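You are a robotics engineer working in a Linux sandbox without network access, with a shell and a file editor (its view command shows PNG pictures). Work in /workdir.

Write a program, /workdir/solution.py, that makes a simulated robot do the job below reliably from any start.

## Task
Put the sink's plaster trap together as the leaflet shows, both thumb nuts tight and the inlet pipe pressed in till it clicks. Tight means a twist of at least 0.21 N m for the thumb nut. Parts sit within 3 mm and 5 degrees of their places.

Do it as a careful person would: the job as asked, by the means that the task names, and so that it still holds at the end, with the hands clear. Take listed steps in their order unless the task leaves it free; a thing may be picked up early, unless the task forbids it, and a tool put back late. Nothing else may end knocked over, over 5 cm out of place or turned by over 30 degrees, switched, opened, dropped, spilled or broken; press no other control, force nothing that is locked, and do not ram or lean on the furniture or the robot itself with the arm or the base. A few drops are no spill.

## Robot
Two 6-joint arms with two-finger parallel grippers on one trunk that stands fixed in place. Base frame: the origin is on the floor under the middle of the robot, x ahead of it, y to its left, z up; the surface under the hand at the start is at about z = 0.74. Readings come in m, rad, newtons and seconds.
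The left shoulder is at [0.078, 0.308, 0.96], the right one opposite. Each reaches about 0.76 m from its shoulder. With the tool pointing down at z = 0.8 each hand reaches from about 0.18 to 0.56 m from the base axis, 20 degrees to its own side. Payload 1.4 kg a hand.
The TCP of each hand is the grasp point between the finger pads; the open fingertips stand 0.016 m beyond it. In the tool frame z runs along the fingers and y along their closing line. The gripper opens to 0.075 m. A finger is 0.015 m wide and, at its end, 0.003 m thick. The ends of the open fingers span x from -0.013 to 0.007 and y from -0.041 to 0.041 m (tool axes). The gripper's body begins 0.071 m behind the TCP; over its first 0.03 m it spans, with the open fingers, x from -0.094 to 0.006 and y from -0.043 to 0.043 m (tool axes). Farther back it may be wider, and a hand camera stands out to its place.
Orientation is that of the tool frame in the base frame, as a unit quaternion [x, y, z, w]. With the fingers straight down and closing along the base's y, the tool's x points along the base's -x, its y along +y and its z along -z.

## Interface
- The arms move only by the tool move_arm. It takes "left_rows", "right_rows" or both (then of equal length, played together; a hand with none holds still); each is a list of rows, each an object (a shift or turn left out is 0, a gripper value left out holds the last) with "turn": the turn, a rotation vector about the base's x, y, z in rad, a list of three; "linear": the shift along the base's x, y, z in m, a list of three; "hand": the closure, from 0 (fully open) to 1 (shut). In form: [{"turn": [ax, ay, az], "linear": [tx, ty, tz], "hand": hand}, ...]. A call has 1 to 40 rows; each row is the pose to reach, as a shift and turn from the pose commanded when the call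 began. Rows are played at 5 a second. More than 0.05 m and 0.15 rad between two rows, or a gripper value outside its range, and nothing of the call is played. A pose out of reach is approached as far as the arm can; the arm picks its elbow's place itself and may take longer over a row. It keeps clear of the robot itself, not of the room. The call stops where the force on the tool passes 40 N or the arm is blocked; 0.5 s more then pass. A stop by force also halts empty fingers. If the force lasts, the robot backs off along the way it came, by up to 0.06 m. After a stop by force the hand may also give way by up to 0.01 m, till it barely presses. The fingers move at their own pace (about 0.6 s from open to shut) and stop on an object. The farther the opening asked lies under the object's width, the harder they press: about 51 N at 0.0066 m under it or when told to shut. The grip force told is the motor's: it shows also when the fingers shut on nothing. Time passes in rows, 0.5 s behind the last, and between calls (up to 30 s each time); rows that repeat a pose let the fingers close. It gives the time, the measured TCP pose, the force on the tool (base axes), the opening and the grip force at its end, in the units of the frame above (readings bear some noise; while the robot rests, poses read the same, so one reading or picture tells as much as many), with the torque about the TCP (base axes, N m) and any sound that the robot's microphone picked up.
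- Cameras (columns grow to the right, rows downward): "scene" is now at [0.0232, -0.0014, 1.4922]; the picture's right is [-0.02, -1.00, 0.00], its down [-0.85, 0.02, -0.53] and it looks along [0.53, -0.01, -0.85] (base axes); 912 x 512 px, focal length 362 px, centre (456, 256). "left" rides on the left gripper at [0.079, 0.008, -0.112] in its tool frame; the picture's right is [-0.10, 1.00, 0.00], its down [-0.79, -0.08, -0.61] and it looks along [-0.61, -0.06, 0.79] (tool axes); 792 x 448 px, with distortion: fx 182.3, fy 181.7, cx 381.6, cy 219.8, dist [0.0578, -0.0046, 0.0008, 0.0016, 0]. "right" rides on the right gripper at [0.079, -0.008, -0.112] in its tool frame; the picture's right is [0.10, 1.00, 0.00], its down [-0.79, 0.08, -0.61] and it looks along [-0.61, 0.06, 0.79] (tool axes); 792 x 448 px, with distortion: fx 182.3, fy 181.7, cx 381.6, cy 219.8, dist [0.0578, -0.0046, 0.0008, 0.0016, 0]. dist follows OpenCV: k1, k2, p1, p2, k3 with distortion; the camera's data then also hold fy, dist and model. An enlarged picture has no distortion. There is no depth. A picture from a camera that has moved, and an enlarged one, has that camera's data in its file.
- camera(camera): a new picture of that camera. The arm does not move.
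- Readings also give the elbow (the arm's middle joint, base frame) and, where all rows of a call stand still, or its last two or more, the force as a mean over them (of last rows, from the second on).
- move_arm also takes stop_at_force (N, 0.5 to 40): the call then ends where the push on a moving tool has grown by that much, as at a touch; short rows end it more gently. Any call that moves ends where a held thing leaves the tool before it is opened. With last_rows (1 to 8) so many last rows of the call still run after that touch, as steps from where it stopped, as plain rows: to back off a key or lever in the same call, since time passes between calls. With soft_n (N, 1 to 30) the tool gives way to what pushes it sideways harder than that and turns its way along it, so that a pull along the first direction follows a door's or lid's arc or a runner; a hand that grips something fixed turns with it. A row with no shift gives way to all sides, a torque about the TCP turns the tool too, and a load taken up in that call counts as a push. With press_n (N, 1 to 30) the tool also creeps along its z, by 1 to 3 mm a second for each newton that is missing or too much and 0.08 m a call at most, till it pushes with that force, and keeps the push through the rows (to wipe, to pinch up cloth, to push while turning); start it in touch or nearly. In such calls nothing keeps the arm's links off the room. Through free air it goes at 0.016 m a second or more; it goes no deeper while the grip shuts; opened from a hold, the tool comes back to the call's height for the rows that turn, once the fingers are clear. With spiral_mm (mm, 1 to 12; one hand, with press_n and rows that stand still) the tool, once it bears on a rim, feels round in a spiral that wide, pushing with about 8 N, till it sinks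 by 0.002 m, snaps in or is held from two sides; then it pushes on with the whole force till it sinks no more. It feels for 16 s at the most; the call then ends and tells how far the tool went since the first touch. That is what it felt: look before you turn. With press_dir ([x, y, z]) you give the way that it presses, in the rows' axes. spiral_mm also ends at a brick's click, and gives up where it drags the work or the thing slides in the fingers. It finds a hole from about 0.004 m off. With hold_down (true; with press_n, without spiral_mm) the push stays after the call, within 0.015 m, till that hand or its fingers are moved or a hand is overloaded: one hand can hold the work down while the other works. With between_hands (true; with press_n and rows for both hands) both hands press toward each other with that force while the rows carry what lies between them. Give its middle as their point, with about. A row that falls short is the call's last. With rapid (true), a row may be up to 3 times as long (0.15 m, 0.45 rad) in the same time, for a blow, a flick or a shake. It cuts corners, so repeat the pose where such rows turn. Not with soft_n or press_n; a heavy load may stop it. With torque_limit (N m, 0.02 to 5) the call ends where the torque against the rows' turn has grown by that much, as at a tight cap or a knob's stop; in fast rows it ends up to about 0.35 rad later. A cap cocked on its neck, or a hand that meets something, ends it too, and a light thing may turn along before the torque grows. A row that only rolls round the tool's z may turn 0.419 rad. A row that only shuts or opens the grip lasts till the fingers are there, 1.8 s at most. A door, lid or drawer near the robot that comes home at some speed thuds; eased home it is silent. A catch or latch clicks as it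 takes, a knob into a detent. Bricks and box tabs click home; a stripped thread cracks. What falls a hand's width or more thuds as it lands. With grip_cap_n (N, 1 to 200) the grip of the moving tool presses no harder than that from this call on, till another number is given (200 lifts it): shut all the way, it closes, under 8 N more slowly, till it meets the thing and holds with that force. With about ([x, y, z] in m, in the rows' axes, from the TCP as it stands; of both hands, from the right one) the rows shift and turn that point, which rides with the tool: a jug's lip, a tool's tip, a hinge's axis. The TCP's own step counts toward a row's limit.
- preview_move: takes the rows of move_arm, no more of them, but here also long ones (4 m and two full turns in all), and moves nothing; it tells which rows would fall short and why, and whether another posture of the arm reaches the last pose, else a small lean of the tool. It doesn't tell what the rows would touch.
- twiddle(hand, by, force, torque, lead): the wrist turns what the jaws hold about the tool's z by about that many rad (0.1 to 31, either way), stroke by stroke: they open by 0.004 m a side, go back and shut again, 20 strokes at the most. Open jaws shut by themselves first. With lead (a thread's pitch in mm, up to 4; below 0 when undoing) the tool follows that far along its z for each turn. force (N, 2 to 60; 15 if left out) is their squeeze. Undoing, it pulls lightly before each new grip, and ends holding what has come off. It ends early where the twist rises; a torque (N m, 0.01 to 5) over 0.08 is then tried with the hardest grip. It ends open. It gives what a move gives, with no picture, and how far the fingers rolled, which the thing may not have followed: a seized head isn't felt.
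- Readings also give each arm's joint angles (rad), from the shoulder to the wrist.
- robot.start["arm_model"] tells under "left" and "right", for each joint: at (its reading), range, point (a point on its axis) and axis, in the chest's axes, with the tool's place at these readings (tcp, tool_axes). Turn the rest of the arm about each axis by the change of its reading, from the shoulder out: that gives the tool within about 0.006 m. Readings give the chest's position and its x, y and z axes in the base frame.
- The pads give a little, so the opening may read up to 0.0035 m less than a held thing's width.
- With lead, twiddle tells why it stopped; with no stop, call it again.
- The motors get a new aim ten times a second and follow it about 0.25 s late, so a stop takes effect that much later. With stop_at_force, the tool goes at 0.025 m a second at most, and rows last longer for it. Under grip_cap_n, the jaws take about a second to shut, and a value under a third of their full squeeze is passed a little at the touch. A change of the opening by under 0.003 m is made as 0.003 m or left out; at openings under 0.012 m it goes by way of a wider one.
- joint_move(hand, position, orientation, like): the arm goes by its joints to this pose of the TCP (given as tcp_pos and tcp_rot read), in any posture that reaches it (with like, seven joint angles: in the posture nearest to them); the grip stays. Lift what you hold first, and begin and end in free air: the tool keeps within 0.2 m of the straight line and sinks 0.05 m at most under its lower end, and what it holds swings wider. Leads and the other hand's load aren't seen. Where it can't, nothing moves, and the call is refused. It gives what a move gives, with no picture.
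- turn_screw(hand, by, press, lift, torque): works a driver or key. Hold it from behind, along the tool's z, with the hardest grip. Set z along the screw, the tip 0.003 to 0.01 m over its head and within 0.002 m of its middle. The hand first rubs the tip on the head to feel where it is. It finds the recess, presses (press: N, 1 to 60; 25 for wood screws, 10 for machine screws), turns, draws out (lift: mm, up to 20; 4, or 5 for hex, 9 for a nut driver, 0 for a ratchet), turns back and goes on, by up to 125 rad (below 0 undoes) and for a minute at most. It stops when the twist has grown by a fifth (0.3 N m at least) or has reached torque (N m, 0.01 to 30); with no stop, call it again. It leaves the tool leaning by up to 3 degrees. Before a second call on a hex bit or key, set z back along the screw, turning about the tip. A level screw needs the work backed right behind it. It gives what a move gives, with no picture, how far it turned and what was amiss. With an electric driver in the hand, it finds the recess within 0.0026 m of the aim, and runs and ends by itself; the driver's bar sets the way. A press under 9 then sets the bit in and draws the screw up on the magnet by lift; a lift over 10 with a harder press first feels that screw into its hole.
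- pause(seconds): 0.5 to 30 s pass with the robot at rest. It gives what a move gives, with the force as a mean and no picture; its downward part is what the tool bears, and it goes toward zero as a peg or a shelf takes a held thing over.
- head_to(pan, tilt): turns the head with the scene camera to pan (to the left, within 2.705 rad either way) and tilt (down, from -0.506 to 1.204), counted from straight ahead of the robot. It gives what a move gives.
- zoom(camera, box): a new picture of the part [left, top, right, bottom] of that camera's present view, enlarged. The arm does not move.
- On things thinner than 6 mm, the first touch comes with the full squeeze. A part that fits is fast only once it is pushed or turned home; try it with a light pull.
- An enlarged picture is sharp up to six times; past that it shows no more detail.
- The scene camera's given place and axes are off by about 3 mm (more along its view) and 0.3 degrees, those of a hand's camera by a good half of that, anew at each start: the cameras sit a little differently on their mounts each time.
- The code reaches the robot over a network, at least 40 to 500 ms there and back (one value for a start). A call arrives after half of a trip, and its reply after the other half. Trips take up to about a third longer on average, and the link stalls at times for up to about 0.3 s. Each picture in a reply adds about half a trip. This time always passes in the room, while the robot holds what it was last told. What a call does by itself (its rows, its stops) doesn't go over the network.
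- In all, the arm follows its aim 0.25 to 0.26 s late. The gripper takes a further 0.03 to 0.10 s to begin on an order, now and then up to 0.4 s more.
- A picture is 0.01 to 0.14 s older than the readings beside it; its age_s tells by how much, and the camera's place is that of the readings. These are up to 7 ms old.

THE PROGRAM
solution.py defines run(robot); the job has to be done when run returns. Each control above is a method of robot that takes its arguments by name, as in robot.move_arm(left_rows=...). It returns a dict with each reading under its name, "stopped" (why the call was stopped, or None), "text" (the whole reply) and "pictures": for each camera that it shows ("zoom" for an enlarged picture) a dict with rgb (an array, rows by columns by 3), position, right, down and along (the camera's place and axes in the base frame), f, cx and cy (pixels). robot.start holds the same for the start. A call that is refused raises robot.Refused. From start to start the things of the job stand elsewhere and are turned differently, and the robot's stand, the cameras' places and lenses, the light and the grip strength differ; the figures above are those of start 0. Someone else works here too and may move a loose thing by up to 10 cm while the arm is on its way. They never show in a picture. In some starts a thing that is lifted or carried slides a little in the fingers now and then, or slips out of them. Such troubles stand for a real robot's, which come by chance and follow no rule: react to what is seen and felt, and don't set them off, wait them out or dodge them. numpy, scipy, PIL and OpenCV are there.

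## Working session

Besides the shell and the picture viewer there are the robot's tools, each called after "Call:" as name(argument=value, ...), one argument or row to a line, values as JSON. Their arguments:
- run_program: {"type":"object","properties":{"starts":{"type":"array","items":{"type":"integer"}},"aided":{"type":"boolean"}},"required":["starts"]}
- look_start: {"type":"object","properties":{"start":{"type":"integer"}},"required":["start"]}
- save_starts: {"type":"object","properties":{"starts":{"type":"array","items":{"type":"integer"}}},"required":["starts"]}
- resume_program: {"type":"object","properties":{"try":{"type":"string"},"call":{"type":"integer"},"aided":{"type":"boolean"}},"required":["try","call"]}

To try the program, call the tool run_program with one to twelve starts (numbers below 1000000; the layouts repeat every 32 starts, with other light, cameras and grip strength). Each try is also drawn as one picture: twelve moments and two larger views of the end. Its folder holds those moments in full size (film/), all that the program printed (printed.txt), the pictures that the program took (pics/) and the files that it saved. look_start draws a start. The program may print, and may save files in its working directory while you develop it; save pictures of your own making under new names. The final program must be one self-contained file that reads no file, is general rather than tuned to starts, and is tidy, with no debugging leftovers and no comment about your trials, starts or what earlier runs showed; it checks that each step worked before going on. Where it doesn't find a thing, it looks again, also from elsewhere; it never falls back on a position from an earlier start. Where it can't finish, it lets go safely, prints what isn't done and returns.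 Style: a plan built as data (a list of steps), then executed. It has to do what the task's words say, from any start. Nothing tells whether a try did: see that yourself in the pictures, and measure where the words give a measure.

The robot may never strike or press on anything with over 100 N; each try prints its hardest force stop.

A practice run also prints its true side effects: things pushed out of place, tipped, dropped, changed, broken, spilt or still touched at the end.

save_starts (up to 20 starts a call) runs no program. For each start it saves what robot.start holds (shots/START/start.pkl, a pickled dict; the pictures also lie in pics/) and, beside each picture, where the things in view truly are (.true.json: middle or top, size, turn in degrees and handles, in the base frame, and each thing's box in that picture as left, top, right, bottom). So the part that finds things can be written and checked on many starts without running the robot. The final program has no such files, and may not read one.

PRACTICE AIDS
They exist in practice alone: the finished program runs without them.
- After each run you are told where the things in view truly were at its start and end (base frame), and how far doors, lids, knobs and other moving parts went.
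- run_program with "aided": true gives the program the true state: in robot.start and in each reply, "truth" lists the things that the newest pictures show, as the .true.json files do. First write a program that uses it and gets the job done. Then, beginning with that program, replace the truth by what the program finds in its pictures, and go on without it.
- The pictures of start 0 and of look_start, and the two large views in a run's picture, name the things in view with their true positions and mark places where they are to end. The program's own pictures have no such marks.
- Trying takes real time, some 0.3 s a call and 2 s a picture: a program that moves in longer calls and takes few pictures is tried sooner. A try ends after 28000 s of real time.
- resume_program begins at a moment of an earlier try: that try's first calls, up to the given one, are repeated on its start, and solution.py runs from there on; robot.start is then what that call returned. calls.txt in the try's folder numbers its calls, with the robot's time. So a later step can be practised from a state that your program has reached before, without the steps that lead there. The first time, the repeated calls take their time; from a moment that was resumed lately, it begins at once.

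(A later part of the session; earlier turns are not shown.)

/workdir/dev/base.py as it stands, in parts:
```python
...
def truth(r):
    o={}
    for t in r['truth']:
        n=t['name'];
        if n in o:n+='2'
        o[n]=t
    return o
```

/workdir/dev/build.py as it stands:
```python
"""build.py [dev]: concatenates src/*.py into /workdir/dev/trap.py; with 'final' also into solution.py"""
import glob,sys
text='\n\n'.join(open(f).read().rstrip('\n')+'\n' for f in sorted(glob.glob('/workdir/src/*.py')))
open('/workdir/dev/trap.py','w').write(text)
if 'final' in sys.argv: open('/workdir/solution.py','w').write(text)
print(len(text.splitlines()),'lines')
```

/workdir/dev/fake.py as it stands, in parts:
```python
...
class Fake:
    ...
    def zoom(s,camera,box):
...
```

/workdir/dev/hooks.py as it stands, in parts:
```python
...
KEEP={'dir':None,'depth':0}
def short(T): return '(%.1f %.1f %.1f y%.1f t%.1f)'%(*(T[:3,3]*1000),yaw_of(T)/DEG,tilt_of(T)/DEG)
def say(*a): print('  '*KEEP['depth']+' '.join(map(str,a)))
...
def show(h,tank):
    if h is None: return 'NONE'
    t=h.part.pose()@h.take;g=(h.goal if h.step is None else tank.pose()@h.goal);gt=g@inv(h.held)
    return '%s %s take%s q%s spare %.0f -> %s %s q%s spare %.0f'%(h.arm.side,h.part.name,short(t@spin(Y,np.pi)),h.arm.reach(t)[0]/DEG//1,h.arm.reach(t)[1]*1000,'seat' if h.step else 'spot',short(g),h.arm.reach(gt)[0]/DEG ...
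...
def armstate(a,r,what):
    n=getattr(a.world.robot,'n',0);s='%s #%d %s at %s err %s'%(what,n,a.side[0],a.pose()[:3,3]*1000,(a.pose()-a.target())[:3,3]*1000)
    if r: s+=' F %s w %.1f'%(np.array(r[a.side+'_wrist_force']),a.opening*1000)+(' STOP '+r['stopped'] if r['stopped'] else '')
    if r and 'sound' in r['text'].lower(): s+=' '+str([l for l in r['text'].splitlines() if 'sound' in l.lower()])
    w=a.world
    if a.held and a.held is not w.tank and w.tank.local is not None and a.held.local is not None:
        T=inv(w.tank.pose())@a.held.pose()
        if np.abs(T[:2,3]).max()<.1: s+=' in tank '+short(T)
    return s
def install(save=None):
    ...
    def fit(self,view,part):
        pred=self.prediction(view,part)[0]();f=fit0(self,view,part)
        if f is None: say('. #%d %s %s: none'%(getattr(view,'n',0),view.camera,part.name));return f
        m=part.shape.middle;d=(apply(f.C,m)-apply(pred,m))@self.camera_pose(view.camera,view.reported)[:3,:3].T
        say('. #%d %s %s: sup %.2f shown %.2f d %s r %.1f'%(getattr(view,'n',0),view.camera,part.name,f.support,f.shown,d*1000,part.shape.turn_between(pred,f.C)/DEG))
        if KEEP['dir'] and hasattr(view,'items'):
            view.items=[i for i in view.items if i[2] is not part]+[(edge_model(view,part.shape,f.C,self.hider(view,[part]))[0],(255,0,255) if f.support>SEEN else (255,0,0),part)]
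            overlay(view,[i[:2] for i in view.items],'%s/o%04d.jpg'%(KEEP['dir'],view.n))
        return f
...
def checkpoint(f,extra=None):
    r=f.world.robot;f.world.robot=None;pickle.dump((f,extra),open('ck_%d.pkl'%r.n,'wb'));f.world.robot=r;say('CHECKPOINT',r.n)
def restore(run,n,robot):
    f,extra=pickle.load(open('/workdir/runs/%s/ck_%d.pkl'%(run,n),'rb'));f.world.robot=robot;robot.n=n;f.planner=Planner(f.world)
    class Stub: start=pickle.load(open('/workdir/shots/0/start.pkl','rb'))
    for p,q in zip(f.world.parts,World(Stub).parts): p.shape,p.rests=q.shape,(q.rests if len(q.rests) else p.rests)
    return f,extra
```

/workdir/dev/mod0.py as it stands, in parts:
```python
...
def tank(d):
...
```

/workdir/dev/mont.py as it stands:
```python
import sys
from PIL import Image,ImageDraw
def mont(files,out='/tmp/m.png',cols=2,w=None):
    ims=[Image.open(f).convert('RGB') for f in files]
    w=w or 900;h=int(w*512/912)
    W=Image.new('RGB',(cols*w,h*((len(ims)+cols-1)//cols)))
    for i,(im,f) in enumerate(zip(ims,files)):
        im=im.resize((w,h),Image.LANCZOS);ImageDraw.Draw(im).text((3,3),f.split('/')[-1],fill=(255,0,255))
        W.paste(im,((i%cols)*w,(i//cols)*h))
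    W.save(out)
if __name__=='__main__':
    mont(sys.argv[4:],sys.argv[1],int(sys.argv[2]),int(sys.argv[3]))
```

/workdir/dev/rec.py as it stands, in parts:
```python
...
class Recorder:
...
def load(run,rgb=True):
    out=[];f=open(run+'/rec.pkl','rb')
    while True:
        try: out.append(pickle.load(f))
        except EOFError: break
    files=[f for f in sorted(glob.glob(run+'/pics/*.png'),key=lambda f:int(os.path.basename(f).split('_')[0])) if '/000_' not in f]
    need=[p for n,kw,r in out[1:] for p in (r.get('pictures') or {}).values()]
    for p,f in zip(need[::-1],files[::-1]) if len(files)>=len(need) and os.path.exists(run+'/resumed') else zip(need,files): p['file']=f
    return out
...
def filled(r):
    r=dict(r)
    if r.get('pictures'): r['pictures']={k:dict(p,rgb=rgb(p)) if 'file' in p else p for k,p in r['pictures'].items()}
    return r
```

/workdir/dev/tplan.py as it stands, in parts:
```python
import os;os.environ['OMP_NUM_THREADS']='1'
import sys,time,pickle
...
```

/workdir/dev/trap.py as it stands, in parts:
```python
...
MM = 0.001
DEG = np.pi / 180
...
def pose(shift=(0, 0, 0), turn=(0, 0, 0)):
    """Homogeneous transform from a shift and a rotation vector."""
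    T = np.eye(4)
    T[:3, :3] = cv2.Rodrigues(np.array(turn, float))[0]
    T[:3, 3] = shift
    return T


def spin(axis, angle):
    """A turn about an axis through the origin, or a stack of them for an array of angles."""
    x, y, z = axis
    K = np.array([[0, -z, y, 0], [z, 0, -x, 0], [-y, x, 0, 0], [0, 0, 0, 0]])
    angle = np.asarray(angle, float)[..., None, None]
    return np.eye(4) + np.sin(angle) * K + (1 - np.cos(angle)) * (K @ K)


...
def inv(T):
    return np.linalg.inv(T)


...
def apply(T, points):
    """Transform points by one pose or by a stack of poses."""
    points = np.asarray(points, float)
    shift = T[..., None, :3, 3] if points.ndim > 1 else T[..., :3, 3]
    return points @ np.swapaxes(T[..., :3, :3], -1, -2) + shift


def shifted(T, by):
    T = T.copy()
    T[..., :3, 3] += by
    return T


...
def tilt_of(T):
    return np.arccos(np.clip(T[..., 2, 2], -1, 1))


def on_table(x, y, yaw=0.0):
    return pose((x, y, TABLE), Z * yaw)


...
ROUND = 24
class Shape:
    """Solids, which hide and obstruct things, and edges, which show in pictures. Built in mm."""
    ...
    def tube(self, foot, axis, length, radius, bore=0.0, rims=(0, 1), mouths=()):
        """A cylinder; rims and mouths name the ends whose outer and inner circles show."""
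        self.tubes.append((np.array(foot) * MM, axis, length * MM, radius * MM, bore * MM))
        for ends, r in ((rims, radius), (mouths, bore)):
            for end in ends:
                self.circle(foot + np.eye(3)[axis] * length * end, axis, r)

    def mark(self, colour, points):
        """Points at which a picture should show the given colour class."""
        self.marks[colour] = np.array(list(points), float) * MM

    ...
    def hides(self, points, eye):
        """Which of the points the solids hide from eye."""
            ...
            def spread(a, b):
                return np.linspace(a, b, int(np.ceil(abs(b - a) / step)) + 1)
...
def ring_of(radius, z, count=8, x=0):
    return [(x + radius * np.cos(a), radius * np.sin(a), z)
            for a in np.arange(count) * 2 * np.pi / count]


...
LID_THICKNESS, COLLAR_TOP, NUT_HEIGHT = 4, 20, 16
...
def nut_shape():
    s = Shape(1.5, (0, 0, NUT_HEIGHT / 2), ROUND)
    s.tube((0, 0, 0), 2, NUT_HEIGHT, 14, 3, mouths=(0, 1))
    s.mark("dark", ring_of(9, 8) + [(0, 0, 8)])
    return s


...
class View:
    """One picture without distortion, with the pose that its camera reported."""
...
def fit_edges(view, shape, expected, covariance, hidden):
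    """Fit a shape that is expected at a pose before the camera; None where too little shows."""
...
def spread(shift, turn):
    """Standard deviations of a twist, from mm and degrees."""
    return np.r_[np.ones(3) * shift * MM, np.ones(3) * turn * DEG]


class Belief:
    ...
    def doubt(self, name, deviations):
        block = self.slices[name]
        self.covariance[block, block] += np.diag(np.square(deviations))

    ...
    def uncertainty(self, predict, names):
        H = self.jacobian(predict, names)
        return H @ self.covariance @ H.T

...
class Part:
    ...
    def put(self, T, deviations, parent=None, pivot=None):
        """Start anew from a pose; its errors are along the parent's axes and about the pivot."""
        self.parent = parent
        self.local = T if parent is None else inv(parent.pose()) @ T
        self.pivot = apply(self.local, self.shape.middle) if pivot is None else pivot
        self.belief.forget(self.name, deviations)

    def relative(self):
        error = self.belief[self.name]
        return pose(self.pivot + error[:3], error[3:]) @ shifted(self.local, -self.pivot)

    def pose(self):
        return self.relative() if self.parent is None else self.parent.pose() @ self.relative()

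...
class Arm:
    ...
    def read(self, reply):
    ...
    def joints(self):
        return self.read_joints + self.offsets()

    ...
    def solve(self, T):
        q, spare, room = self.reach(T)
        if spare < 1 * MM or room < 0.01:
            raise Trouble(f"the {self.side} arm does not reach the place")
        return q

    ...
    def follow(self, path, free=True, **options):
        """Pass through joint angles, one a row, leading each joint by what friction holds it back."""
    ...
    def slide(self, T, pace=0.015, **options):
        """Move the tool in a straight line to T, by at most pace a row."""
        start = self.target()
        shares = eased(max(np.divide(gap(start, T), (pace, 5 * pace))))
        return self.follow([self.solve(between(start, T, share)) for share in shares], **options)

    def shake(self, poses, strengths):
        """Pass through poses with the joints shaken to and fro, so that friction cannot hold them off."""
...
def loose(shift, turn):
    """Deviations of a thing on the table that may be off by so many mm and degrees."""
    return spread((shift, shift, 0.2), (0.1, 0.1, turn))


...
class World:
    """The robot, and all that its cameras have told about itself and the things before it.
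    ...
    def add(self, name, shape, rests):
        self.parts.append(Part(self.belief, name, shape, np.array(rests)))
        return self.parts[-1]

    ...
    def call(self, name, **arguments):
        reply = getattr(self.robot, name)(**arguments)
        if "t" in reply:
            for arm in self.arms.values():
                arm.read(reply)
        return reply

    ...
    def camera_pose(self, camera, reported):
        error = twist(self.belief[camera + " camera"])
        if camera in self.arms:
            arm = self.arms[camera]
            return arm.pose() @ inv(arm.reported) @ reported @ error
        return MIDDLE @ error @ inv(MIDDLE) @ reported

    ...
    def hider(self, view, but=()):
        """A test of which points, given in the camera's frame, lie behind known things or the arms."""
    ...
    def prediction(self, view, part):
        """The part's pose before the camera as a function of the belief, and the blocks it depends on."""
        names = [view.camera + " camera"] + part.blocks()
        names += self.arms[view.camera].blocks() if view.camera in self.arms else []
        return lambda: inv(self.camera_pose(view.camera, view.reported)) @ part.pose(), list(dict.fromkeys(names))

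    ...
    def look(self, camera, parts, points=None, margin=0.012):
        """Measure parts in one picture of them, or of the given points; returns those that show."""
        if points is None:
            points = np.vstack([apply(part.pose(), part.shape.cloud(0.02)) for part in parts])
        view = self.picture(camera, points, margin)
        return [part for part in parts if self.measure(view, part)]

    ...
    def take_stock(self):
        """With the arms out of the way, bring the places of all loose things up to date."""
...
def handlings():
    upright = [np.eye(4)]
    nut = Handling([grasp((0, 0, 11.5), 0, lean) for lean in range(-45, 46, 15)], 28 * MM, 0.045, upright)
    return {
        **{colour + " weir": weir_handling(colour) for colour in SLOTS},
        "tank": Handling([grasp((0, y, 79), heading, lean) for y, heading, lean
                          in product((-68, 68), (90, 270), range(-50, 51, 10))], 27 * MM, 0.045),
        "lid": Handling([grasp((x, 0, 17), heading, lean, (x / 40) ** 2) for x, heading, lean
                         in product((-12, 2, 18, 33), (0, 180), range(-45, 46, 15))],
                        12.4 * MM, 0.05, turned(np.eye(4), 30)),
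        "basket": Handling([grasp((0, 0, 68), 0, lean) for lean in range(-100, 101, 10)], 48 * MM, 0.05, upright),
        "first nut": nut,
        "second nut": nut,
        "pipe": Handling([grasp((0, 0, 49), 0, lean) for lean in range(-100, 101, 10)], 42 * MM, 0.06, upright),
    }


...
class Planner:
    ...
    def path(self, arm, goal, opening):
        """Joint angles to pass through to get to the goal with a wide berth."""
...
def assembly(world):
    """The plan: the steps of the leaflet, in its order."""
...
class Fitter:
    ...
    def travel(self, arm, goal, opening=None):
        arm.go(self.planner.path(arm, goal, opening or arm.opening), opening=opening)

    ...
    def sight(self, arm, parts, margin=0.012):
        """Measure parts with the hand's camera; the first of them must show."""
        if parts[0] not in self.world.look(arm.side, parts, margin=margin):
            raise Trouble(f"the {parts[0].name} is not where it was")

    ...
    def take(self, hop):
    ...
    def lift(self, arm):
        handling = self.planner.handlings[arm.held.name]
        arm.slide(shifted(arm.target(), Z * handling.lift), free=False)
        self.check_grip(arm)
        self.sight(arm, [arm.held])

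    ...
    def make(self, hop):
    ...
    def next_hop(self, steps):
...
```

```bash
cd /workdir && python3 dev/lg.py 016; head -3 runs/016_start1/calls.txt; tail -2 runs/016_start1/calls.txt
```

```text
== 016_start1
HOP right basket take(533.6 -283.8 815.5 y2.0 t9.9) spare 42 -> seat (373.1 0.5 744.5 y61.0 t0.2) spare 84
. #136 right basket: sup 0.02 shown 1.00 d [3.2 2.9 -1.3] r 0.5
. #136 right basket: sup 0.03 shown 1.00 d [-1.6 5.2 1.1] r 0.2
TROUBLE take the basket is not where it was
. #138 scene basket: sup 0.02 shown 1.00 d [-0.2 1.7 -0.7] r 0.3
. #138 scene basket: sup 0.02 shown 1.00 d [-4.1 2.3 0.1] r 0.1
ck 139  HOP right basket take(456.3 -304.1 815.6 y0.0 t9.9) spare 118 -> seat (373.1 0.5 744.5 y61.0 t0.2) spare 84
go #148 r at [372.1 -3. 920. ] err [-0.9 0.5 -4.4] F [7.3 5.9 0.5] w 46.1 in tank (-61.5 -0.6 104.5 y164.9 t0.5)
slide #150 r at [373.3 -2.7 836.7] err [2.1 0.4 1.2] F [-0.7 0.9 0.4] w 46.1 in tank (-62.6 1.5 22.1 y164.8 t0.2)
shake #153 r at [372.2 -4.6 818.1] err [1. -1.3 4.1] F [-5.9 -5. 1.2] w 46.1 in tank (-61.1 1.0 4.0 y164.8 t0.2)
slide #154 r at [371.8 -4.9 820. ] err [0.3 -1.6 3.9] F [-0.4 1.5 -2.2] w 46.1 in tank (-60.4 0.6 5.9 y164.9 t0.1)
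ck 158  HOP left lid take(333.5 210.5 764.2 y-89.8 t15.0) spare 240 -> seat (358.5 -60.1 824.3 y-103.9 t0.2) spare 55
go #167 l at [357.6 -57.8 889.6] err [-1. 1. -3.] F [-3.5 4.9 -3.5] w 13.4 in tank (-1.0 -1.6 125.3 y0.1 t0.6)
slide #169 l at [357.8 -59.2 869.4] err [-0.9 -0.2 -5.9] F [3.7 -3.9 -1.3] w 13.4 in tank (0.3 -0.9 105.1 y-0.0 t0.3)
shake #172 l at [358.9 -58.1 854.8] err [0.3 1.2 0.4] F [-1.6 0.6 -1.6] w 13.4 in tank (-1.1 -0.0 90.6 y0.1 t0.1)
slide #173 l at [358.6 -59.3 849. ] err [-0.1 -0. 2.6] F [-1.2 0.7 1.3] w 13.4 in tank (0.2 -0.0 84.8 y0.1 t0.3)
ck 177  1 3.3 s move_arm
2 7.6 s move_arm
3 8.7 s head_to
176 362.0 s move_arm
177 362.2 s zoom
```

```bash
cd /workdir && cat > solution.py <<'E'
import os;os.environ['OMP_NUM_THREADS']='1'
import sys; sys.path.insert(0,'/workdir/dev')
from trap import *
import rec,hooks,time,traceback
RESUME=('016_start1',177)
def run(robot):
    sys.stdout=open('log.txt','w',buffering=1);os.mkdir('ov');hooks.install('ov');robot=rec.Recorder(robot)
    f,_=hooks.restore(*RESUME,robot);w=f.world
    try:
        while True:
            steps=[s for s in assembly(f.world) if s.part.parent is not f.tank]
            hop=f.next_hop(steps);print(hooks.show(hop,f.tank))
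            if hop.step: break
            f.make(hop);w.take_stock()
        arm,part,step=hop.arm,hop.part,hop.step
        f.take(hop);f.lift(arm)
        tool_at=lambda h:f.tank.pose()@shifted(hop.goal,Z*h)@inv(part.relative())
        f.travel(arm,arm.solve(tool_at(step.hover)));f.sight(arm,[part,w.lid,f.tank])
        arm.slide(tool_at(step.mouth+.006));f.sight(arm,[part,w.lid,f.tank]);w.look('scene',[part,w.lid,f.tank])
        print('in hand',hooks.short(part.relative()))
        hooks.checkpoint(f,hop)
        arm.shake([tool_at(step.mouth+d*MM) for d in np.linspace(5,-6,16)],np.linspace(.6,.3,16))
        f.sight(arm,[part,w.lid,f.tank]);print('nut',hooks.short(inv(f.tank.pose())@part.pose()))
        hooks.checkpoint(f,hop)
        for k in range(3):
            r=w.call('twiddle',hand=arm.side,by=6.28,force=15,lead=1.0);print(r['text'].split('\n')[0:3],r['t'],{k:v for k,v in r.items() if k.startswith(arm.side) or not k.startswith(('left','right','text','chest'))})
            print('tool',hooks.short(inv(f.tank.pose())@arm.pose()@spin(Y,np.pi)))
            if k==0: print(r['text']);arm.held=None;part.put(f.tank.pose()@shifted(hop.goal,Z*.012),spread((1,1,4),2),f.tank)
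            w.belief.doubt('tank',loose(3,2));w.belief.doubt(part.name,spread((0,0,3),0))
            w.look(arm.side,[f.tank,w.lid,part]);w.look(arm.side,[part]);print('nut',hooks.short(part.relative()),'tank',hooks.short(f.tank.pose()))
    except Exception: traceback.print_exc(file=sys.stdout)
E
```

```text
(no output)
```

Call:
resume_program(
  try="016_start1",
  call=177,
)

```text
start 1: the program ran to its end; ended at 418 s after 24 calls; force stops 0; side effects: trap tank is still touched; picture: runs/017_start1/film.png
truly, at the start (base frame, m): trap tank middle [0.559, -0.057, 0.792], turned -89.0 degrees; tall blue weir middle [0.5, 0.15, 0.784], turned -90.0 degrees; middle yellow weir middle [0.5, 0.11, 0.779], turned -90.0 degrees; low green weir middle [0.5, 0.19, 0.774], turned -90.0 degrees; strainer basket middle [0.543, -0.284, 0.778], turned 108.0 degrees; trap lid middle [0.381, -0.044, 0.753], turned -92.0 degrees; thumb nut middle [0.509, -0.204, 0.748], turned 101.0 degrees; thumb nut middle [0.312, -0.212, 0.748], turned 162.0 degrees; inlet pipe middle [0.631, -0.254, 0.759], turned 103.0 degrees; brown mailer right front ear middle [0.338, 0.499, 0.741], turned to -0.0 degrees (shut 90.0, open 0.0); yellow pot middle [0.4, 0.352, 0.754], turned -78.0 degrees; brown mailer right inner wall middle [0.411, 0.434, 0.741], turned to 0.0 degrees (shut 90.0, open 0.0); brown mailer right wall top middle [0.411, 0.462, 0.741], turned to 0.0 degrees (shut 90.0, open 0.0); brown mailer right outer wall middle [0.411, 0.491, 0.741], turned to -0.0 degrees (shut 90.0, open 0.0); plaster tablet middle [0.485, 0.348, 0.75], turned -4.0 degrees; brown mailer front wall middle [0.337, 0.62, 0.741], turned to 0.0 degrees (shut 90.0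, open 0.0)
truly, at the end (base frame, m): trap tank middle [0.362, -0.073, 0.792], turned -104.0 degrees; tall blue weir middle [0.372, -0.033, 0.782], turned -104.0 degrees; middle yellow weir middle [0.363, -0.073, 0.777], turned -104.0 degrees; low green weir middle [0.353, -0.113, 0.772], turned -104.0 degrees; strainer basket middle [0.38, 0.0, 0.782], turned 170.0 degrees; trap lid middle [0.365, -0.061, 0.837], turned -104.0 degrees; thumb nut middle [0.509, -0.204, 0.748], turned 101.0 degrees; thumb nut middle [0.156, 0.158, 0.054], turned -165.0 degrees; brown mailer right front ear middle [0.338, 0.499, 0.741], turned to -0.0 degrees (shut 90.0, open 0.0); brown mailer front wall middle [0.337, 0.62, 0.741], turned to 0.0 degrees (shut 90.0, open 0.0); yellow pot middle [0.4, 0.352, 0.754], turned -78.0 degrees; brown mailer right wall top middle [0.411, 0.462, 0.741], turned to 0.0 degrees (shut 90.0, open 0.0); brown mailer right inner wall middle [0.411, 0.434, 0.741], turned to 0.0 degrees (shut 90.0, open 0.0); brown mailer right outer wall middle [0.411, 0.491, 0.741], turned to -0.0 degrees (shut 90.0, open 0.0); brown mailer middle [0.411, 0.62, 0.741], turned -90.0 degrees; brown mailer right back ear middle [0.484, 0.499, 0.741], turned to 0.0 degrees (shut 90.0, open 0.0)
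truly, parts that move: brown mailer right front ear turns from 90 (shut) to 0 (open) degrees: -0 at the start, -0 to -0 on the way, -0 at the end; brown mailer right inner wall turns from 90 (shut) to 0 (open) degrees: 0 at the start, 0 to 0 on the way, 0 at the end; brown mailer right wall top turns from 90 (shut) to 0 (open) degrees: 0 at the start, 0 to 0 on the way, 0 at the end; brown mailer right outer wall turns from 90 (shut) to 0 (open) degrees: -0 at the start, -0 to -0 on the way, -0 at the end; brown mailer front wall turns from 90 (shut) to 0 (open) degrees: 0 at the start, 0 to 0 on the way, 0 at the end; brown mailer right back ear turns from 90 (shut) to 0 (open) degrees: 0 at the start, 0 to 0 on the way, 0 at the end
```

```bash
cd /workdir && tail -n +12 runs/017_start1/log.txt | sed 's/  */ /g' | cut -c1-700
```

```text
 . #185 right first nut: sup 0.47 shown 0.64 d [ 0.7 -6.9 -5.7] r 4.6
 . #185 right first nut: sup 0.44 shown 0.66 d [ 0.5 -6.9 -5.7] r 4.5
go #186 r at [292.4 -49.9 897.6] err [-1.3 -1.4 -0.2] F [-1.5 -2.3 -0.4] w 25.6 in tank (2.2 -64.7 132.7 y149.7 t0.4)
. #187 right first nut: sup 0.61 shown 0.65 d [ 0.3 -0.7 0.4] r 2.1
. #187 right lid: sup 0.61 shown 0.65 d [-2. -3.2 1.5] r 0.8
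. #187 right tank: sup 0.58 shown 0.13 d [-0. -0.1 0.8] r 0.6
slide #188 r at [293.9 -47.4 875. ] err [0.4 1. 0.1] F [-0.8 0.6 1.2] w 25.6 in tank (-0.7 -63.9 110.2 y149.9 t0.1)
. #189 right first nut: sup 0.61 shown 0.66 d [ 0.2 -0.7 0.3] r 1.1
. #189 right lid: sup 0.61 shown 0.60 d [ 1. -1.3 -0. ] r 0.4
. #189 right tank: sup 0.60 shown 0.13 d [-0. -0.2 0.6] r 0.6
. #190 scene first nut: sup 0.49 shown 0.43 d [ 2.2 -3.6 -1. ] r 1.2
. #190 scene first nut: sup 0.56 shown 0.41 d [ 5.2 -5.1 -7.1] r 5.0
. #190 scene lid: sup 0.59 shown 0.18 d [-0.8 1.6 -1.1] r 0.8
. #190 scene tank: sup 0.76 shown 0.16 d [ 0.2 0.1 -0.2] r 0.3
in hand (-3.1 -0.9 19.4 y180.0 t175.0)
CHECKPOINT 190
shake #191 r at [296. -44.9 863. ] err [0.8 1.5 4.9] F [ 0.2 -0.3 1.1] w 25.6 in tank (-1.5 -63.6 103.0 y150.3 t0.6)
. #192 right first nut: sup 0.67 shown 0.65 d [ 1.2 2.3 -3.8] r 2.9
. #192 right lid: sup 0.61 shown 0.57 d [-0.4 0.7 -0.3] r 0.1
. #192 right tank: sup 0.43 shown 0.15 d [ 1.8 -1.2 -1.6] r 2.3
nut (-1.6 -62.2 100.0 y150.2 t1.0)
CHECKPOINT 192
['t: 411.6', 'left_tcp_pos: [0.1872, 0.4576, 1.0439]', 'left_tcp_rot: [-0.456, 0.886, 0.027, 0.075]'] 411.6 {'stopped': 'the grip shut on nothing', 't': 411.6, 'right_tcp_pos': [0.3064, -0.0422, 0.861], 'right_tcp_rot': [0.533, 0.844, -0.027, -0.048], 'right_wrist_force': [-0.2, 0.0, 0.7], 'right_mean force': [0.62, 0.13, 0.62], 'right_torque': [-0.03, 0.03, 0.01], 'right_grip_width': 0.0, 'right_grasp_force': 42.8, 'right_joint angles': [0.654, 0.44, 0.0, 1.784, 1.004, 1.499, 1.778], 'right_elbow': [0.165, -0.2191, 1.1988], 'head pan, tilt': [-0.002, 1.0], 'heard': 'thud, thud', 'fingers rolled': 1.745, 'strokes': 2, 'pictures': {}}
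tool (-2.2 -64.6 118.8 y44.6 t5.4)
t: 411.6
left_tcp_pos: [0.1872, 0.4576, 1.0439]
left_tcp_rot: [-0.456, 0.886, 0.027, 0.075]
left_wrist_force: [0.6, -0.2, 1.4]
left_mean force: [0.63, 0.75, 0.62]
left_torque: [-0.01, -0.02, -0.01]
left_grip_width: 0.0218
left_grasp_force: 0.1
left_joint angles: [-0.911, -0.209, 0.0, 1.74, 1.45, 1.557, 0.042]
left_elbow: [0.0388, 0.2731, 1.2181]
right_tcp_pos: [0.3064, -0.0422, 0.861]
right_tcp_rot: [0.533, 0.844, -0.027, -0.048]
right_wrist_force: [-0.2, 0.0, 0.7]
right_mean force: [0.62, 0.13, 0.62]
right_torque: [-0.03, 0.03, 0.01]
right_grip_width: 0.0
right_grasp_force: 42.8
right_joint angles: [0.654, 0.44, 0.0, 1.784, 1.004, 1.499, 1.778]
right_elbow: [0.165, -0.2191, 1.1988]
chest position: [0.0001, -0.0002, 0.9601]
chest axes: [[1.0, 0.0, 0.0], [0.0, 1.0, 0.0], [0.0, 0.0, 1.0]]
head pan, tilt: [-0.002, 1.0]
heard: thud, thud
fingers rolled: 1.745
strokes: 2
stopped: the grip shut on nothing
. #194 right tank: sup 0.55 shown 0.21 d [-1. 0. 0.1] r 0.6
. #194 right lid: sup 0.34 shown 0.62 d [-1.1 1.3 -1.4] r 1.2
. #194 right lid: sup 0.51 shown 0.65 d [-1. 2.8 -1. ] r 1.0
. #194 right first nut: sup 0.20 shown 0.68 d [-1.2 0.3 -3.5] r 3.8
. #194 right first nut: sup 0.08 shown 0.51 d [ 7.3 7. 12.3] r 12.2
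. #195 right first nut: sup 0.19 shown 0.67 d [-1.1 1.1 -1.9] r 2.6
. #195 right first nut: sup 0.20 shown 0.67 d [-1.6 2.4 1.6] r 3.0
nut (-0.0 -64.0 100.0 y150.0 t0.0) tank (358.1 -59.0 740.3 y-103.8 t0.1)
['t: 414.4', 'left_tcp_pos: [0.1872, 0.4576, 1.0439]', 'left_tcp_rot: [-0.456, 0.886, 0.027, 0.075]'] 414.4 {'stopped': 'the jaws are shut, and hold nothing', 't': 414.4, 'right_tcp_pos': [0.3065, -0.0423, 0.8609], 'right_tcp_rot': [0.534, 0.844, -0.027, -0.048], 'right_wrist_force': [1.1, -0.5, 0.8], 'right_mean force': [0.39, 0.25, 0.9], 'right_torque': [-0.04, 0.04, -0.03], 'right_grip_width': 0.0, 'right_grasp_force': 42.9, 'right_joint angles': [0.654, 0.44, 0.0, 1.784, 1.004, 1.499, 1.778], 'right_elbow': [0.165, -0.2191, 1.1988], 'head pan, tilt': [-0.002, 1.0], 'fingers rolled': 0.0, 'strokes': 0, 'pictures': {}}
tool (-2.0 -63.4 118.8 y44.4 t5.2)
. #197 right tank: sup 0.65 shown 0.17 d [-0. -0.9 -0.2] r 0.5
. #197 right lid: sup 0.53 shown 0.64 d [ 0.1 -0.1 -0. ] r 0.0
. #197 right first nut: sup 0.23 shown 0.68 d [-1.7 1.5 -0.2] r 3.3
. #197 right first nut: sup 0.09 shown 0.49 d [10.3 -0.1 -5. ] r 6.1
. #198 right first nut: sup 0.19 shown 0.67 d [-2.5 3.8 4.8] r 1.4
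. #198 right first nut: sup 0.17 shown 0.61 d [ -2.9 0.2 -10.1] r 7.5
nut (-0.0 -64.0 100.0 y150.0 t0.0) tank (358.2 -59.1 740.3 y-103.8 t0.1)
['t: 417.2', 'left_tcp_pos: [0.1871, 0.4576, 1.0439]', 'left_tcp_rot: [-0.456, 0.886, 0.027, 0.075]'] 417.2 {'stopped': 'the jaws are shut, and hold nothing', 't': 417.2, 'right_tcp_pos': [0.3065, -0.0423, 0.8609], 'right_tcp_rot': [0.534, 0.844, -0.027, -0.048], 'right_wrist_force': [0.6, -0.5, 1.2], 'right_mean force': [0.35, 0.18, 1.03], 'right_torque': [-0.04, 0.03, 0.01], 'right_grip_width': 0.0, 'right_grasp_force': 42.8, 'right_joint angles': [0.654, 0.44, 0.0, 1.784, 1.004, 1.499, 1.778], 'right_elbow': [0.165, -0.2191, 1.1988], 'head pan, tilt': [-0.002, 1.0], 'fingers rolled': 0.0, 'strokes': 0, 'pictures': {}}
tool (-2.0 -63.6 118.8 y44.4 t5.2)
. #200 right tank: sup 0.65 shown 0.17 d [-0. -0.7 -0.4] r 0.2
. #200 right lid: sup 0.51 shown 0.65 d [-0. -0. 0.] r 0.0
. #200 right first nut: sup 0.24 shown 0.68 d [-1.6 1.4 -0.8] r 3.2
. #200 right first nut: sup 0.25 shown 0.60 d [ -0.3 -1.3 -20.3] r 17.4
. #201 right first nut: sup 0.20 shown 0.68 d [-1.9 2.5 1.3] r 1.7
. #201 right first nut: sup 0.23 shown 0.78 d [-1.4 5.6 -8. ] r 3.9
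nut (-0.0 -64.0 100.0 y150.0 t0.0) tank (358.2 -59.1 740.3 y-103.8 t0.1)
```

```bash
cd /workdir && head -12 runs/017_start1/log.txt | sed 's/  */ /g' | cut -c1-200; ls runs/017_start1/ov | tr '\n' ' '; cd runs/017_start1/ov; python3 /workdir/dev/mont.py /tmp/m.jpg 3 620 o0179.jpg o0181.jpg o0185.jpg o0189.jpg o0190.jpg o0192.jpg
```

```text
right first nut take(305.8 -210.3 759.4 y-88.8 t0.1) q[ 10. 21. 138. 20. 90. 99.] spare 275 -> seat (296.5 -44.8 828.4 y46.1 t0.2) q[45. 32. 93. 53. 89. 0.] spare 120
TAKE
 go #178 r at [ 305.7 -212.6 803.2] err [-0. -2.3 -1.2] F [ 0.4 -2.4 2.2] w 48.3
 . #179 right first nut: sup 0.51 shown 1.00 d [-1. -2. -0.8] r 1.0
 slide #180 r at [ 305.5 -212.2 778.9] err [-0. -1.6 -0.2] F [-0.4 -1. 1.5] w 48.3
 . #181 right first nut: sup 0.49 shown 1.00 d [-0.1 -1. -0.2] r 0.6
 . #181 right first nut: sup 0.48 shown 1.00 d [-0.1 -1. -0.2] r 0.8
 slide #182 r at [ 305.6 -213. 759.3] err [ 0. -2.4 0.2] F [-0.5 0.9 1.1] w 48.3
 grip #183 r at [ 305.3 -212.8 759.1] err [-0.3 -2.1 0. ] F [ 1.3 -1.2 4.3] w 25.6
LIFT
 slide #184 r at [ 304.7 -213.3 802.9] err [-0.7 -2.1 -1.1] F [ 0. 0.5 -1.7] w 25.6
 . #185 right first nut: sup 0.47 shown 0.64 d [ 0.7 -6.9 -5.7] r 4.6
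o0179.jpg o0181.jpg o0185.jpg o0187.jpg o0189.jpg o0190.jpg o0192.jpg o0194.jpg o0195.jpg o0197.jpg o0198.jpg o0200.jpg o0201.jpg 
```

View /tmp/m.jpg

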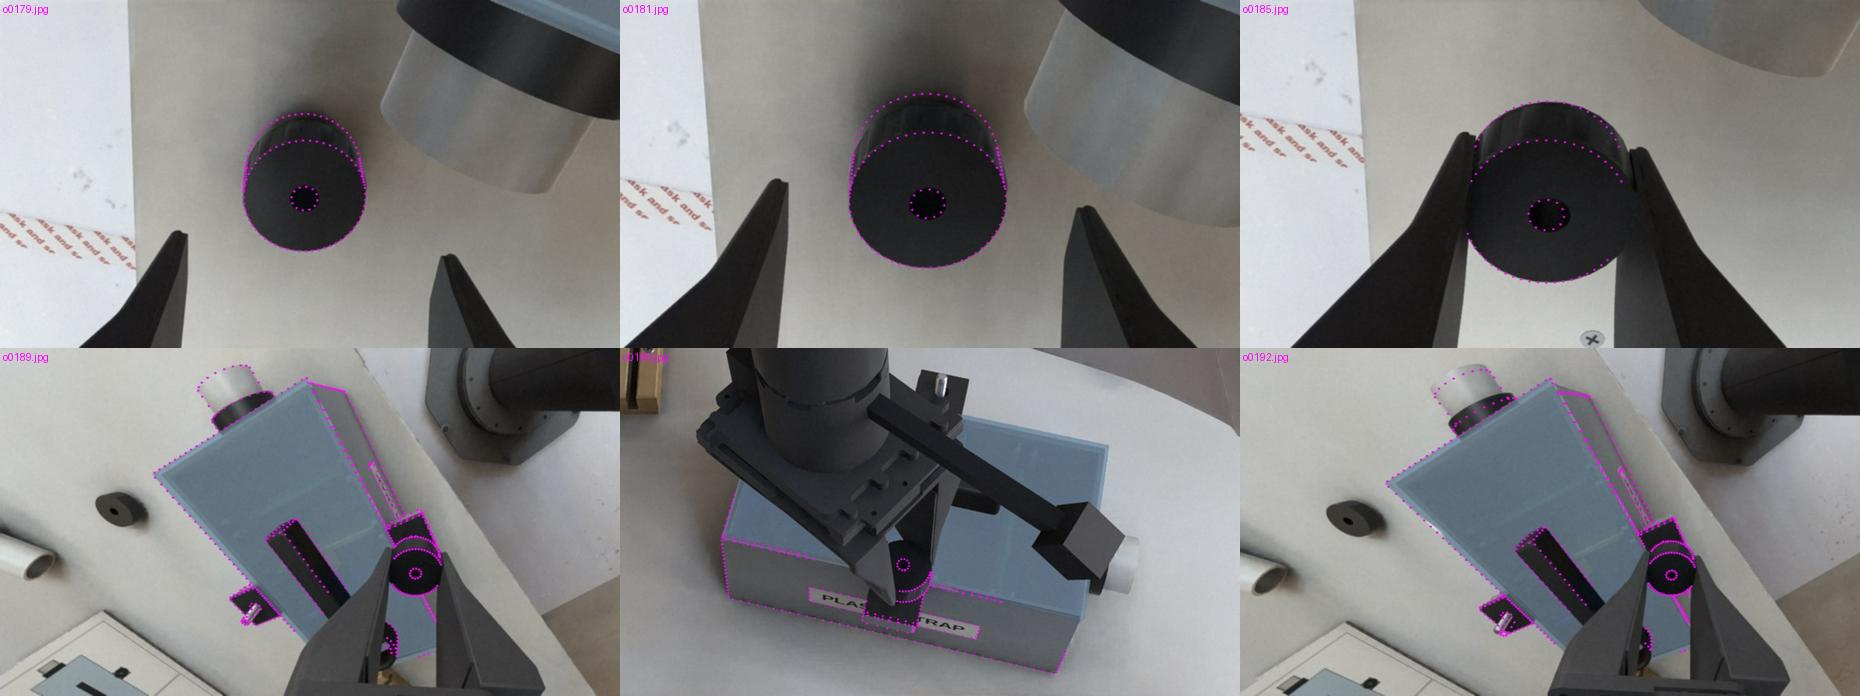

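```bash
cd /workdir && ls runs/017_start1/pics | grep png | tr '\n' ' '; python3 - <<'E'
import numpy as np,glob
from PIL import Image
fs=sorted(glob.glob('/workdir/runs/017_start1/pics/*zoom.png'));print(len(fs))
ims=[]
for k,box in((1,(270,100,640,440)),(2,(270,110,640,450)),(4,(440,180,640,364))):
    a=np.array(Image.open(fs[k]).convert('RGB').crop(box).resize((620,570),Image.BICUBIC)).astype(float)
    ims.append((np.clip(a/110,0,1)**.7*255).astype(np.uint8))
Image.fromarray(np.hstack(ims)).save('/tmp/m.jpg',quality=90)
E
```

```text
215_zoom.png 217_zoom.png 220_zoom.png 224_zoom.png 226_zoom.png 228_zoom.png 229_zoom.png 232_zoom.png 235_zoom.png 236_zoom.png 238_zoom.png 239_zoom.png 241_zoom.png 242_zoom.png 14
```

View /tmp/m.jpg

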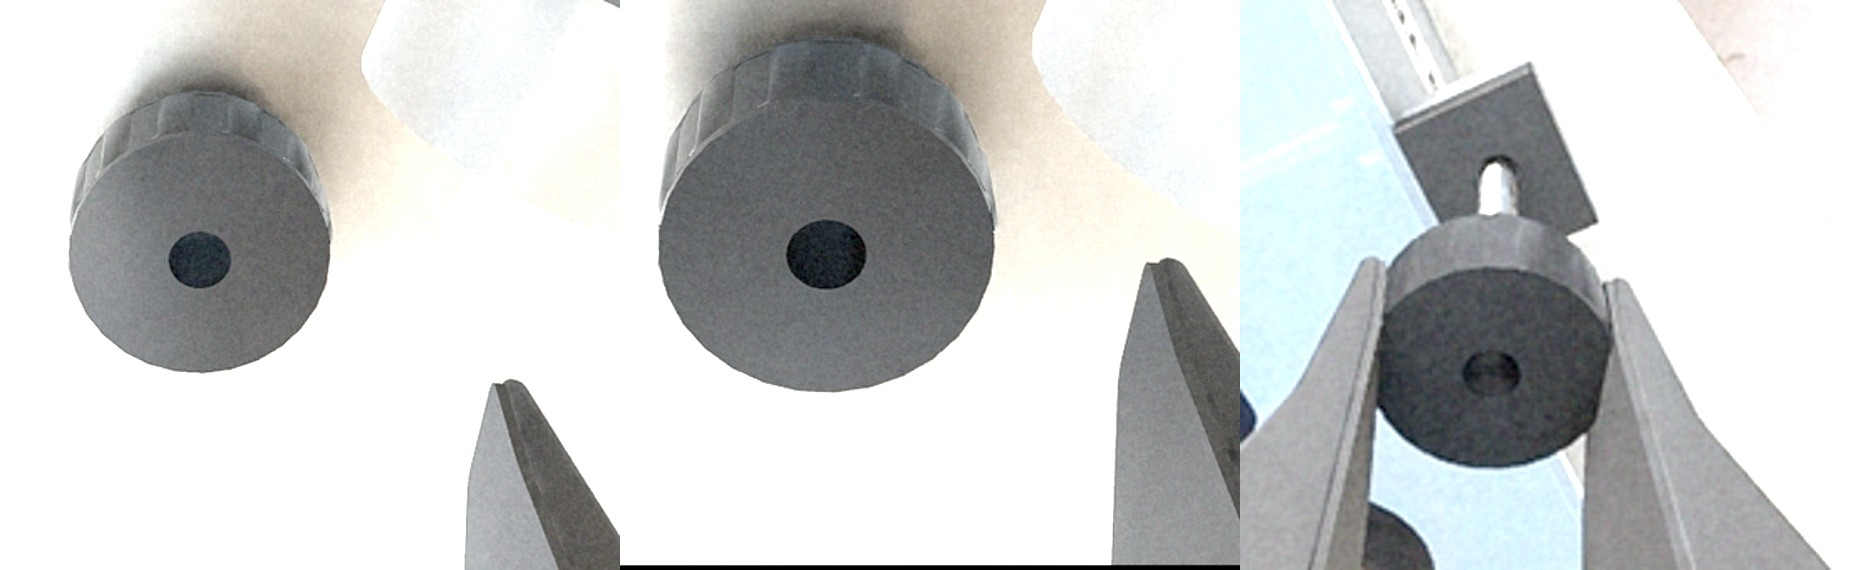

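```bash
cd /workdir && cat >> dev/rec.py <<'E'
class Replay:
    """Serves the recorded replies in order; raises StopIteration where the calls part."""
    Refused=RuntimeError
    def __init__(s,run):
        s.L=load('/workdir/runs/'+run);s.k=0;s.n=0;s.start=dict(s.L[0][2])
        if s.start.get('pictures'): s.start['pictures']={c:dict(p,rgb=np.zeros((512,912,3) if c in('scene','zoom') else (448,792,3),np.uint8)) for c,p in s.start['pictures'].items()}
    def __getattr__(s,name):
        def call(**kw):
            s.k+=1;s.n+=1
            if s.k>=len(s.L) or s.L[s.k][0]!=name: raise StopIteration('%d: %s'%(s.n,name))
            return filled(s.L[s.k][2])
        return call
E
python3 - <<'E'
p='/workdir/dev/hooks.py';s=open(p).read()
s=s.replace('''        m=part.shape.middle;d=''','''        if KEEP['dir'] and hasattr(view,'n'):
            solids=[c.cell_contents for c in self.hider(view,[part]).__closure__][0]
            names={id(p.shape):p.name for p in self.parts}
            pickle.dump(dict(n=view.n,part=part.name,camera=view.camera,pred=pred,C=f.C,support=f.support,cov=1.5*self.belief.uncertainty(*self.prediction(view,part))+np.diag(spread(.3,.15)**2),cam=self.camera_pose(view.camera,view.reported),solids=[(names.get(id(sh)) or (sh.boxes,sh.tubes),T) for sh,T in solids]),open(KEEP['dir']+'/fits.pkl','ab'))
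        m=part.shape.middle;d=''')
s+='''def fits(run,folder=None):
    """The dumped fits of a run, each with its view() and hidden()."""
    import rec
    class Stub: start=pickle.load(open('/workdir/shots/0/start.pkl','rb'))
    shapes={p.name:p.shape for p in World(Stub).parts};L=rec.load('/workdir/runs/'+run)
    first=len(open('/workdir/runs/'+run+'/calls.txt').readlines())-(len(L)-1);out=[];f=open((folder or '/workdir/runs/'+run+'/ov')+'/fits.pkl','rb')
    while True:
        try: d=pickle.load(f)
        except EOFError: return out
        def solid(x):
            if isinstance(x,str): return shapes[x]
            s=Shape();s.boxes,s.tubes=x;return s
        d['shape']=shapes[d['part']]
        d['view']=lambda d=d:View(d['camera'],list(rec.filled(L[d['n']-first][2])['pictures'].values())[0])
        d['hidden']=lambda points,d=d:np.any([solid(x).hides(apply(T,points),T[:3,3]) for x,T in d['solids']],0)
        out.append(d)
'''
open(p,'w').write(s)
E
cat > dev/replay.py <<'E'
"""replay.py run: runs the present solution.py against the recorded replies, in /tmp/rp"""
import sys,os,shutil,runpy;sys.path.insert(0,'/workdir/dev')
import rec
shutil.rmtree('/tmp/rp',ignore_errors=True);os.mkdir('/tmp/rp');os.chdir('/tmp/rp')
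runpy.run_path('/workdir/solution.py')['run'](rec.Replay(sys.argv[1]))
E
python3 dev/replay.py 017_start1; cd dev; python3 - <<'E'
from trap import *
import hooks
F=hooks.fits('017_start1','/tmp/rp/ov')
def nut(h,r=14,bore=3.3):
    s=Shape(1.,(0,0,8),ROUND);s.tube((0,0,16-h),2,h,r,bore,mouths=(0,1));return s
seen=set()
for d in F:
    if 'nut' in d['part'] and d['n'] in(179,181,185,189,190,192) and d['n'] not in seen:
        seen.add(d['n']);v=d['view']();print(d['n'],d['camera'])
        for h in(10,11,12,13,14,16):
            f=fit_edges(v,nut(h),d['pred'],d['cov'],d['hidden']);print('   h',h,'%.2f'%f.support,(apply(f.C,Z*.016)-apply(d['pred'],Z*.016))@d['cam'][:3,:3].T*1000,'%.1f'%(tilt_of(inv(d['pred'])@f.C)/DEG))
E
```

```text
179 right
   h 10 0.14 [2.8 2.6 3.6] 0.7
   h 11 0.16 [2.8 2.7 3.8] 0.9
   h 12 0.15 [2.8 2.6 3.6] 0.8
   h 13 0.13 [ 3.6  0.9 -0.4] 1.2
   h 14 0.15 [3.6 0.9 0.4] 1.4
   h 16 0.16 [3.6 0.8 0.3] 1.2
```

```bash
cd /workdir && python3 - <<'E'
p='dev/rec.py';s=open(p).read()
s=s.replace("zip(need[::-1],files[::-1]) if len(files)>=len(need) and os.path.exists(run+'/resumed') else zip(need,files)","zip(need[::-1],files[::-1])")
open(p,'w').write(s)
E
python3 dev/replay.py 017_start1; cd dev; cat > /tmp/t.py <<'E'
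from trap import *
import hooks
F=hooks.fits('017_start1','/tmp/rp/ov')
def nut(h,r=14,bore=3.3):
    s=Shape(1.,(0,0,8),ROUND);s.tube((0,0,16-h),2,h,r,bore,mouths=(0,1));return s
seen=set()
for d in F:
    if 'nut' in d['part'] and d['n'] in(179,181,185,189,190,192) and d['n'] not in seen:
        seen.add(d['n']);v=d['view']();print(d['n'],d['camera'])
        for h in(11,12,13,14,15,16):
            f=fit_edges(v,nut(h),d['pred'],d['cov'],d['hidden']);print('   h',h,'%.2f'%f.support,(apply(f.C,Z*.016)-apply(d['pred'],Z*.016))@d['cam'][:3,:3].T*1000,'%.1f'%(tilt_of(inv(d['pred'])@f.C)/DEG))
E
PYTHONPATH=. python3 /tmp/t.py; python3 -c "
import json
for t in json.load(open('/workdir/shots/0/pics/000_scene.true.json'))['things']:
    if 'mailer' not in t['name']: print(t['name'],t['size'],t['foot_top_z'])"
```

```text
trap tank [0.221, 0.152, 0.104] [0.74, 0.844]
tall blue weir [0.005, 0.094, 0.076] [0.746, 0.822]
middle yellow weir [0.005, 0.094, 0.066] [0.746, 0.812]
low green weir [0.005, 0.094, 0.056] [0.746, 0.802]
strainer basket [0.048, 0.048, 0.076] [0.74, 0.816]
trap lid [0.194, 0.152, 0.027] [0.74, 0.767]
thumb nut [0.028, 0.028, 0.016] [0.74, 0.756]
thumb nut [0.028, 0.028, 0.016] [0.74, 0.756]
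inlet pipe [0.042, 0.042, 0.058] [0.735, 0.784]
yellow pot [0.036, 0.036, 0.028] [0.74, 0.768]
plaster tablet [0.048, 0.032, 0.02] [0.74, 0.76]Traceback (most recent call last):
  File "/tmp/t.py", line 1, in <module>
    from trap import *
  File "/workdir/dev/trap.py", line 11, in <module>
    import cv2
ModuleNotFoundError: No module named 'cv2'
```

```bash
cd /workdir/dev; python3 - < /tmp/t.py
```

```text
179 right
   h 11 0.65 [-0.9 -1.4  0.3] 1.6
   h 12 0.65 [-0.8 -1.9 -0.7] 1.3
   h 13 0.61 [-0.8 -2.4 -1.6] 1.9
   h 14 0.60 [-0.8 -1.8 -0.4] 1.2
   h 15 0.58 [-0.8 -1.9 -0.7] 1.1
   h 16 0.57 [-0.8 -1.9 -0.7] 1.0
181 right
   h 11 0.62 [-0.1 -0.5  0.7] 1.2
   h 12 0.62 [-0.  -0.9 -0. ] 0.6
   h 13 0.56 [ 0.  -1.4 -0.9] 1.3
   h 14 0.56 [-0.  -0.8  0.1] 0.7
   h 15 0.57 [-0.  -0.7  0.3] 0.9
   h 16 0.56 [-0.  -1.  -0.2] 0.7
185 right
   h 11 0.71 [ 0.4 -0.6  2.3] 2.0
   h 12 0.77 [ 0.6 -1.8  0.6] 0.4
   h 13 0.72 [ 0.7 -2.9 -0.9] 1.1
   h 14 0.63 [ 0.7 -3.8 -2.4] 2.7
   h 15 0.54 [ 0.8 -4.7 -3.6] 4.2
   h 16 0.47 [ 0.8 -5.5 -4.7] 5.3
189 right
   h 11 0.50 [-0.2 -0.9  1. ] 0.8
   h 12 0.66 [-1.4 -2.5  4.5] 3.6
   h 13 0.70 [-1.1 -2.1  3.6] 2.8
   h 14 0.69 [-0.7 -1.5  2.4] 1.8
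   h 15 0.67 [-0.3 -1.   1.3] 1.0
   h 16 0.64 [ 0.1 -0.6  0.3] 1.1
190 scene
   h 11 0.41 [ 1.5 -3.5 -0.1] 3.1
   h 12 0.44 [ 1.  -3.3  1. ] 2.8
   h 13 0.45 [ 1.5 -3.4  0.1] 2.0
   h 14 0.44 [ 2.  -3.6 -1.1] 1.1
   h 15 0.42 [ 2.  -3.5 -0.8] 1.4
   h 16 0.41 [ 1.8 -3.4 -0.2] 2.6
192 right
   h 11 0.77 [-0.6 -1.4  2.6] 5.6
   h 12 0.80 [-0.1 -0.6  1.1] 4.6
   h 13 0.81 [ 0.4  0.2 -0.4] 3.8
   h 14 0.79 [ 0.8  0.9 -1.6] 3.2
   h 15 0.74 [ 1.2  1.5 -2.9] 2.7
   h 16 0.71 [ 1.5  2.  -3.8] 3.1
```

```bash
cd /workdir && python3 - <<'E'
p='src/b_shapes.py';s=open(p).read()
s=s.replace('''    s = Shape(1.5, (0, 0, NUT_HEIGHT / 2), ROUND)
    s.tube((0, 0, 0), 2, NUT_HEIGHT, 14, 3, mouths=(0, 1))
    s.mark("dark", ring_of(9, 8) + [(0, 0, 8)])''','''    s = Shape(1.5, (0, 0, NUT_HEIGHT / 2), ROUND)
    s.tube((0, 0, 0), 2, 4, 8, 3.3, rims=())
    s.tube((0, 0, 4), 2, NUT_HEIGHT - 4, 14, 3.3, mouths=(1,))
    s.mark("dark", ring_of(9, 10) + [(0, 0, 10)])''')
open(p,'w').write(s)
p='src/g_plan.py';s=open(p).read()
s=s.replace("12.4 * MM, 0.05","14.5 * MM, 0.05").replace("27 * MM, 0.045),","29 * MM, 0.045),")
open(p,'w').write(s)
p='dev/hooks.py';s=open(p).read()
s+='''def truth(w,*names):
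    r=w.call('camera',camera='scene');T=r.get('truth') or [];T=T if isinstance(T,list) else T.get('things',[])
    tank=[t for t in T if t['name']=='trap tank']
    if not tank: return say('truth: no tank')
    B=on_table(*tank[0]['centre'][:2],tank[0]['yaw']*DEG)@pose((-.0135,0,0))
    say('TRUTH tank',tank[0]['centre'],tank[0]['yaw'],tank[0]['tilt'],'|',' '.join('%s %s y%s t%s'%(t['name'],apply(inv(B),t['centre'])*1000,t['yaw'],t['tilt']) for t in T if any(n in t['name'] for n in names) and np.abs(apply(inv(B),t['centre'])[:2]).max()<.1))
'''
s=s.replace('''    if r and 'sound' in r['text'].lower(): s+=' '+str([l for l in r['text'].splitlines() if 'sound' in l.lower()])''','''    if r and r.get('heard'): s+=' sound '+str(r['heard'])''')
open(p,'w').write(s)
E
python3 dev/build.py; cat > solution.py <<'E'
import os;os.environ['OMP_NUM_THREADS']='1'
import sys; sys.path.insert(0,'/workdir/dev')
from trap import *
import rec,hooks,time,traceback
RESUME=('016_start1',177)
def run(robot):
    sys.stdout=open('log.txt','w',buffering=1);os.mkdir('ov');hooks.install('ov');robot=rec.Recorder(robot)
    f,_=hooks.restore(*RESUME,robot);w=f.world
    try:
        w.take_stock()
        steps=[s for s in assembly(f.world) if s.part.parent is not f.tank]
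        hop=f.next_hop(steps);print(hooks.show(hop,f.tank))
        arm,part,step=hop.arm,hop.part,hop.step
        f.take(hop);f.lift(arm)
        tool_at=lambda h,a=-90:f.tank.pose()@shifted(hop.goal,Z*h)@spin(Z,-a*DEG)@inv(part.relative())
        def look():
            f.sight(arm,[part,w.lid,f.tank]);print('nut',hooks.short(inv(f.tank.pose())@part.pose()),'in hand',hooks.short(part.relative()),'q6 %.0f'%(arm.joints()[5]/DEG));hooks.truth(w,'nut')
        f.travel(arm,arm.solve(tool_at(step.hover)));look()
        arm.slide(tool_at(step.mouth+.006));w.look('scene',[part,w.lid,f.tank]);look()
        hooks.checkpoint(f,hop)
        arm.shake([tool_at(step.mouth+d*MM) for d in np.linspace(5,-8,16)],np.linspace(.6,.3,16));look()
        hooks.checkpoint(f,hop)
        for a in(-90,-30,30):
            r=arm.follow([arm.solve(tool_at(step.mouth-.009,b)) for b in np.linspace(a,a+60,10)],free=False);print(hooks.armstate(arm,r,'roll'),r['right_torque']);look()
        hooks.checkpoint(f,hop)
        for h in(0,3,6): arm.slide(tool_at(step.mouth+h*MM,90),free=False);look()
    except Exception: traceback.print_exc(file=sys.stdout)
E
```

```text
1666 lines
```

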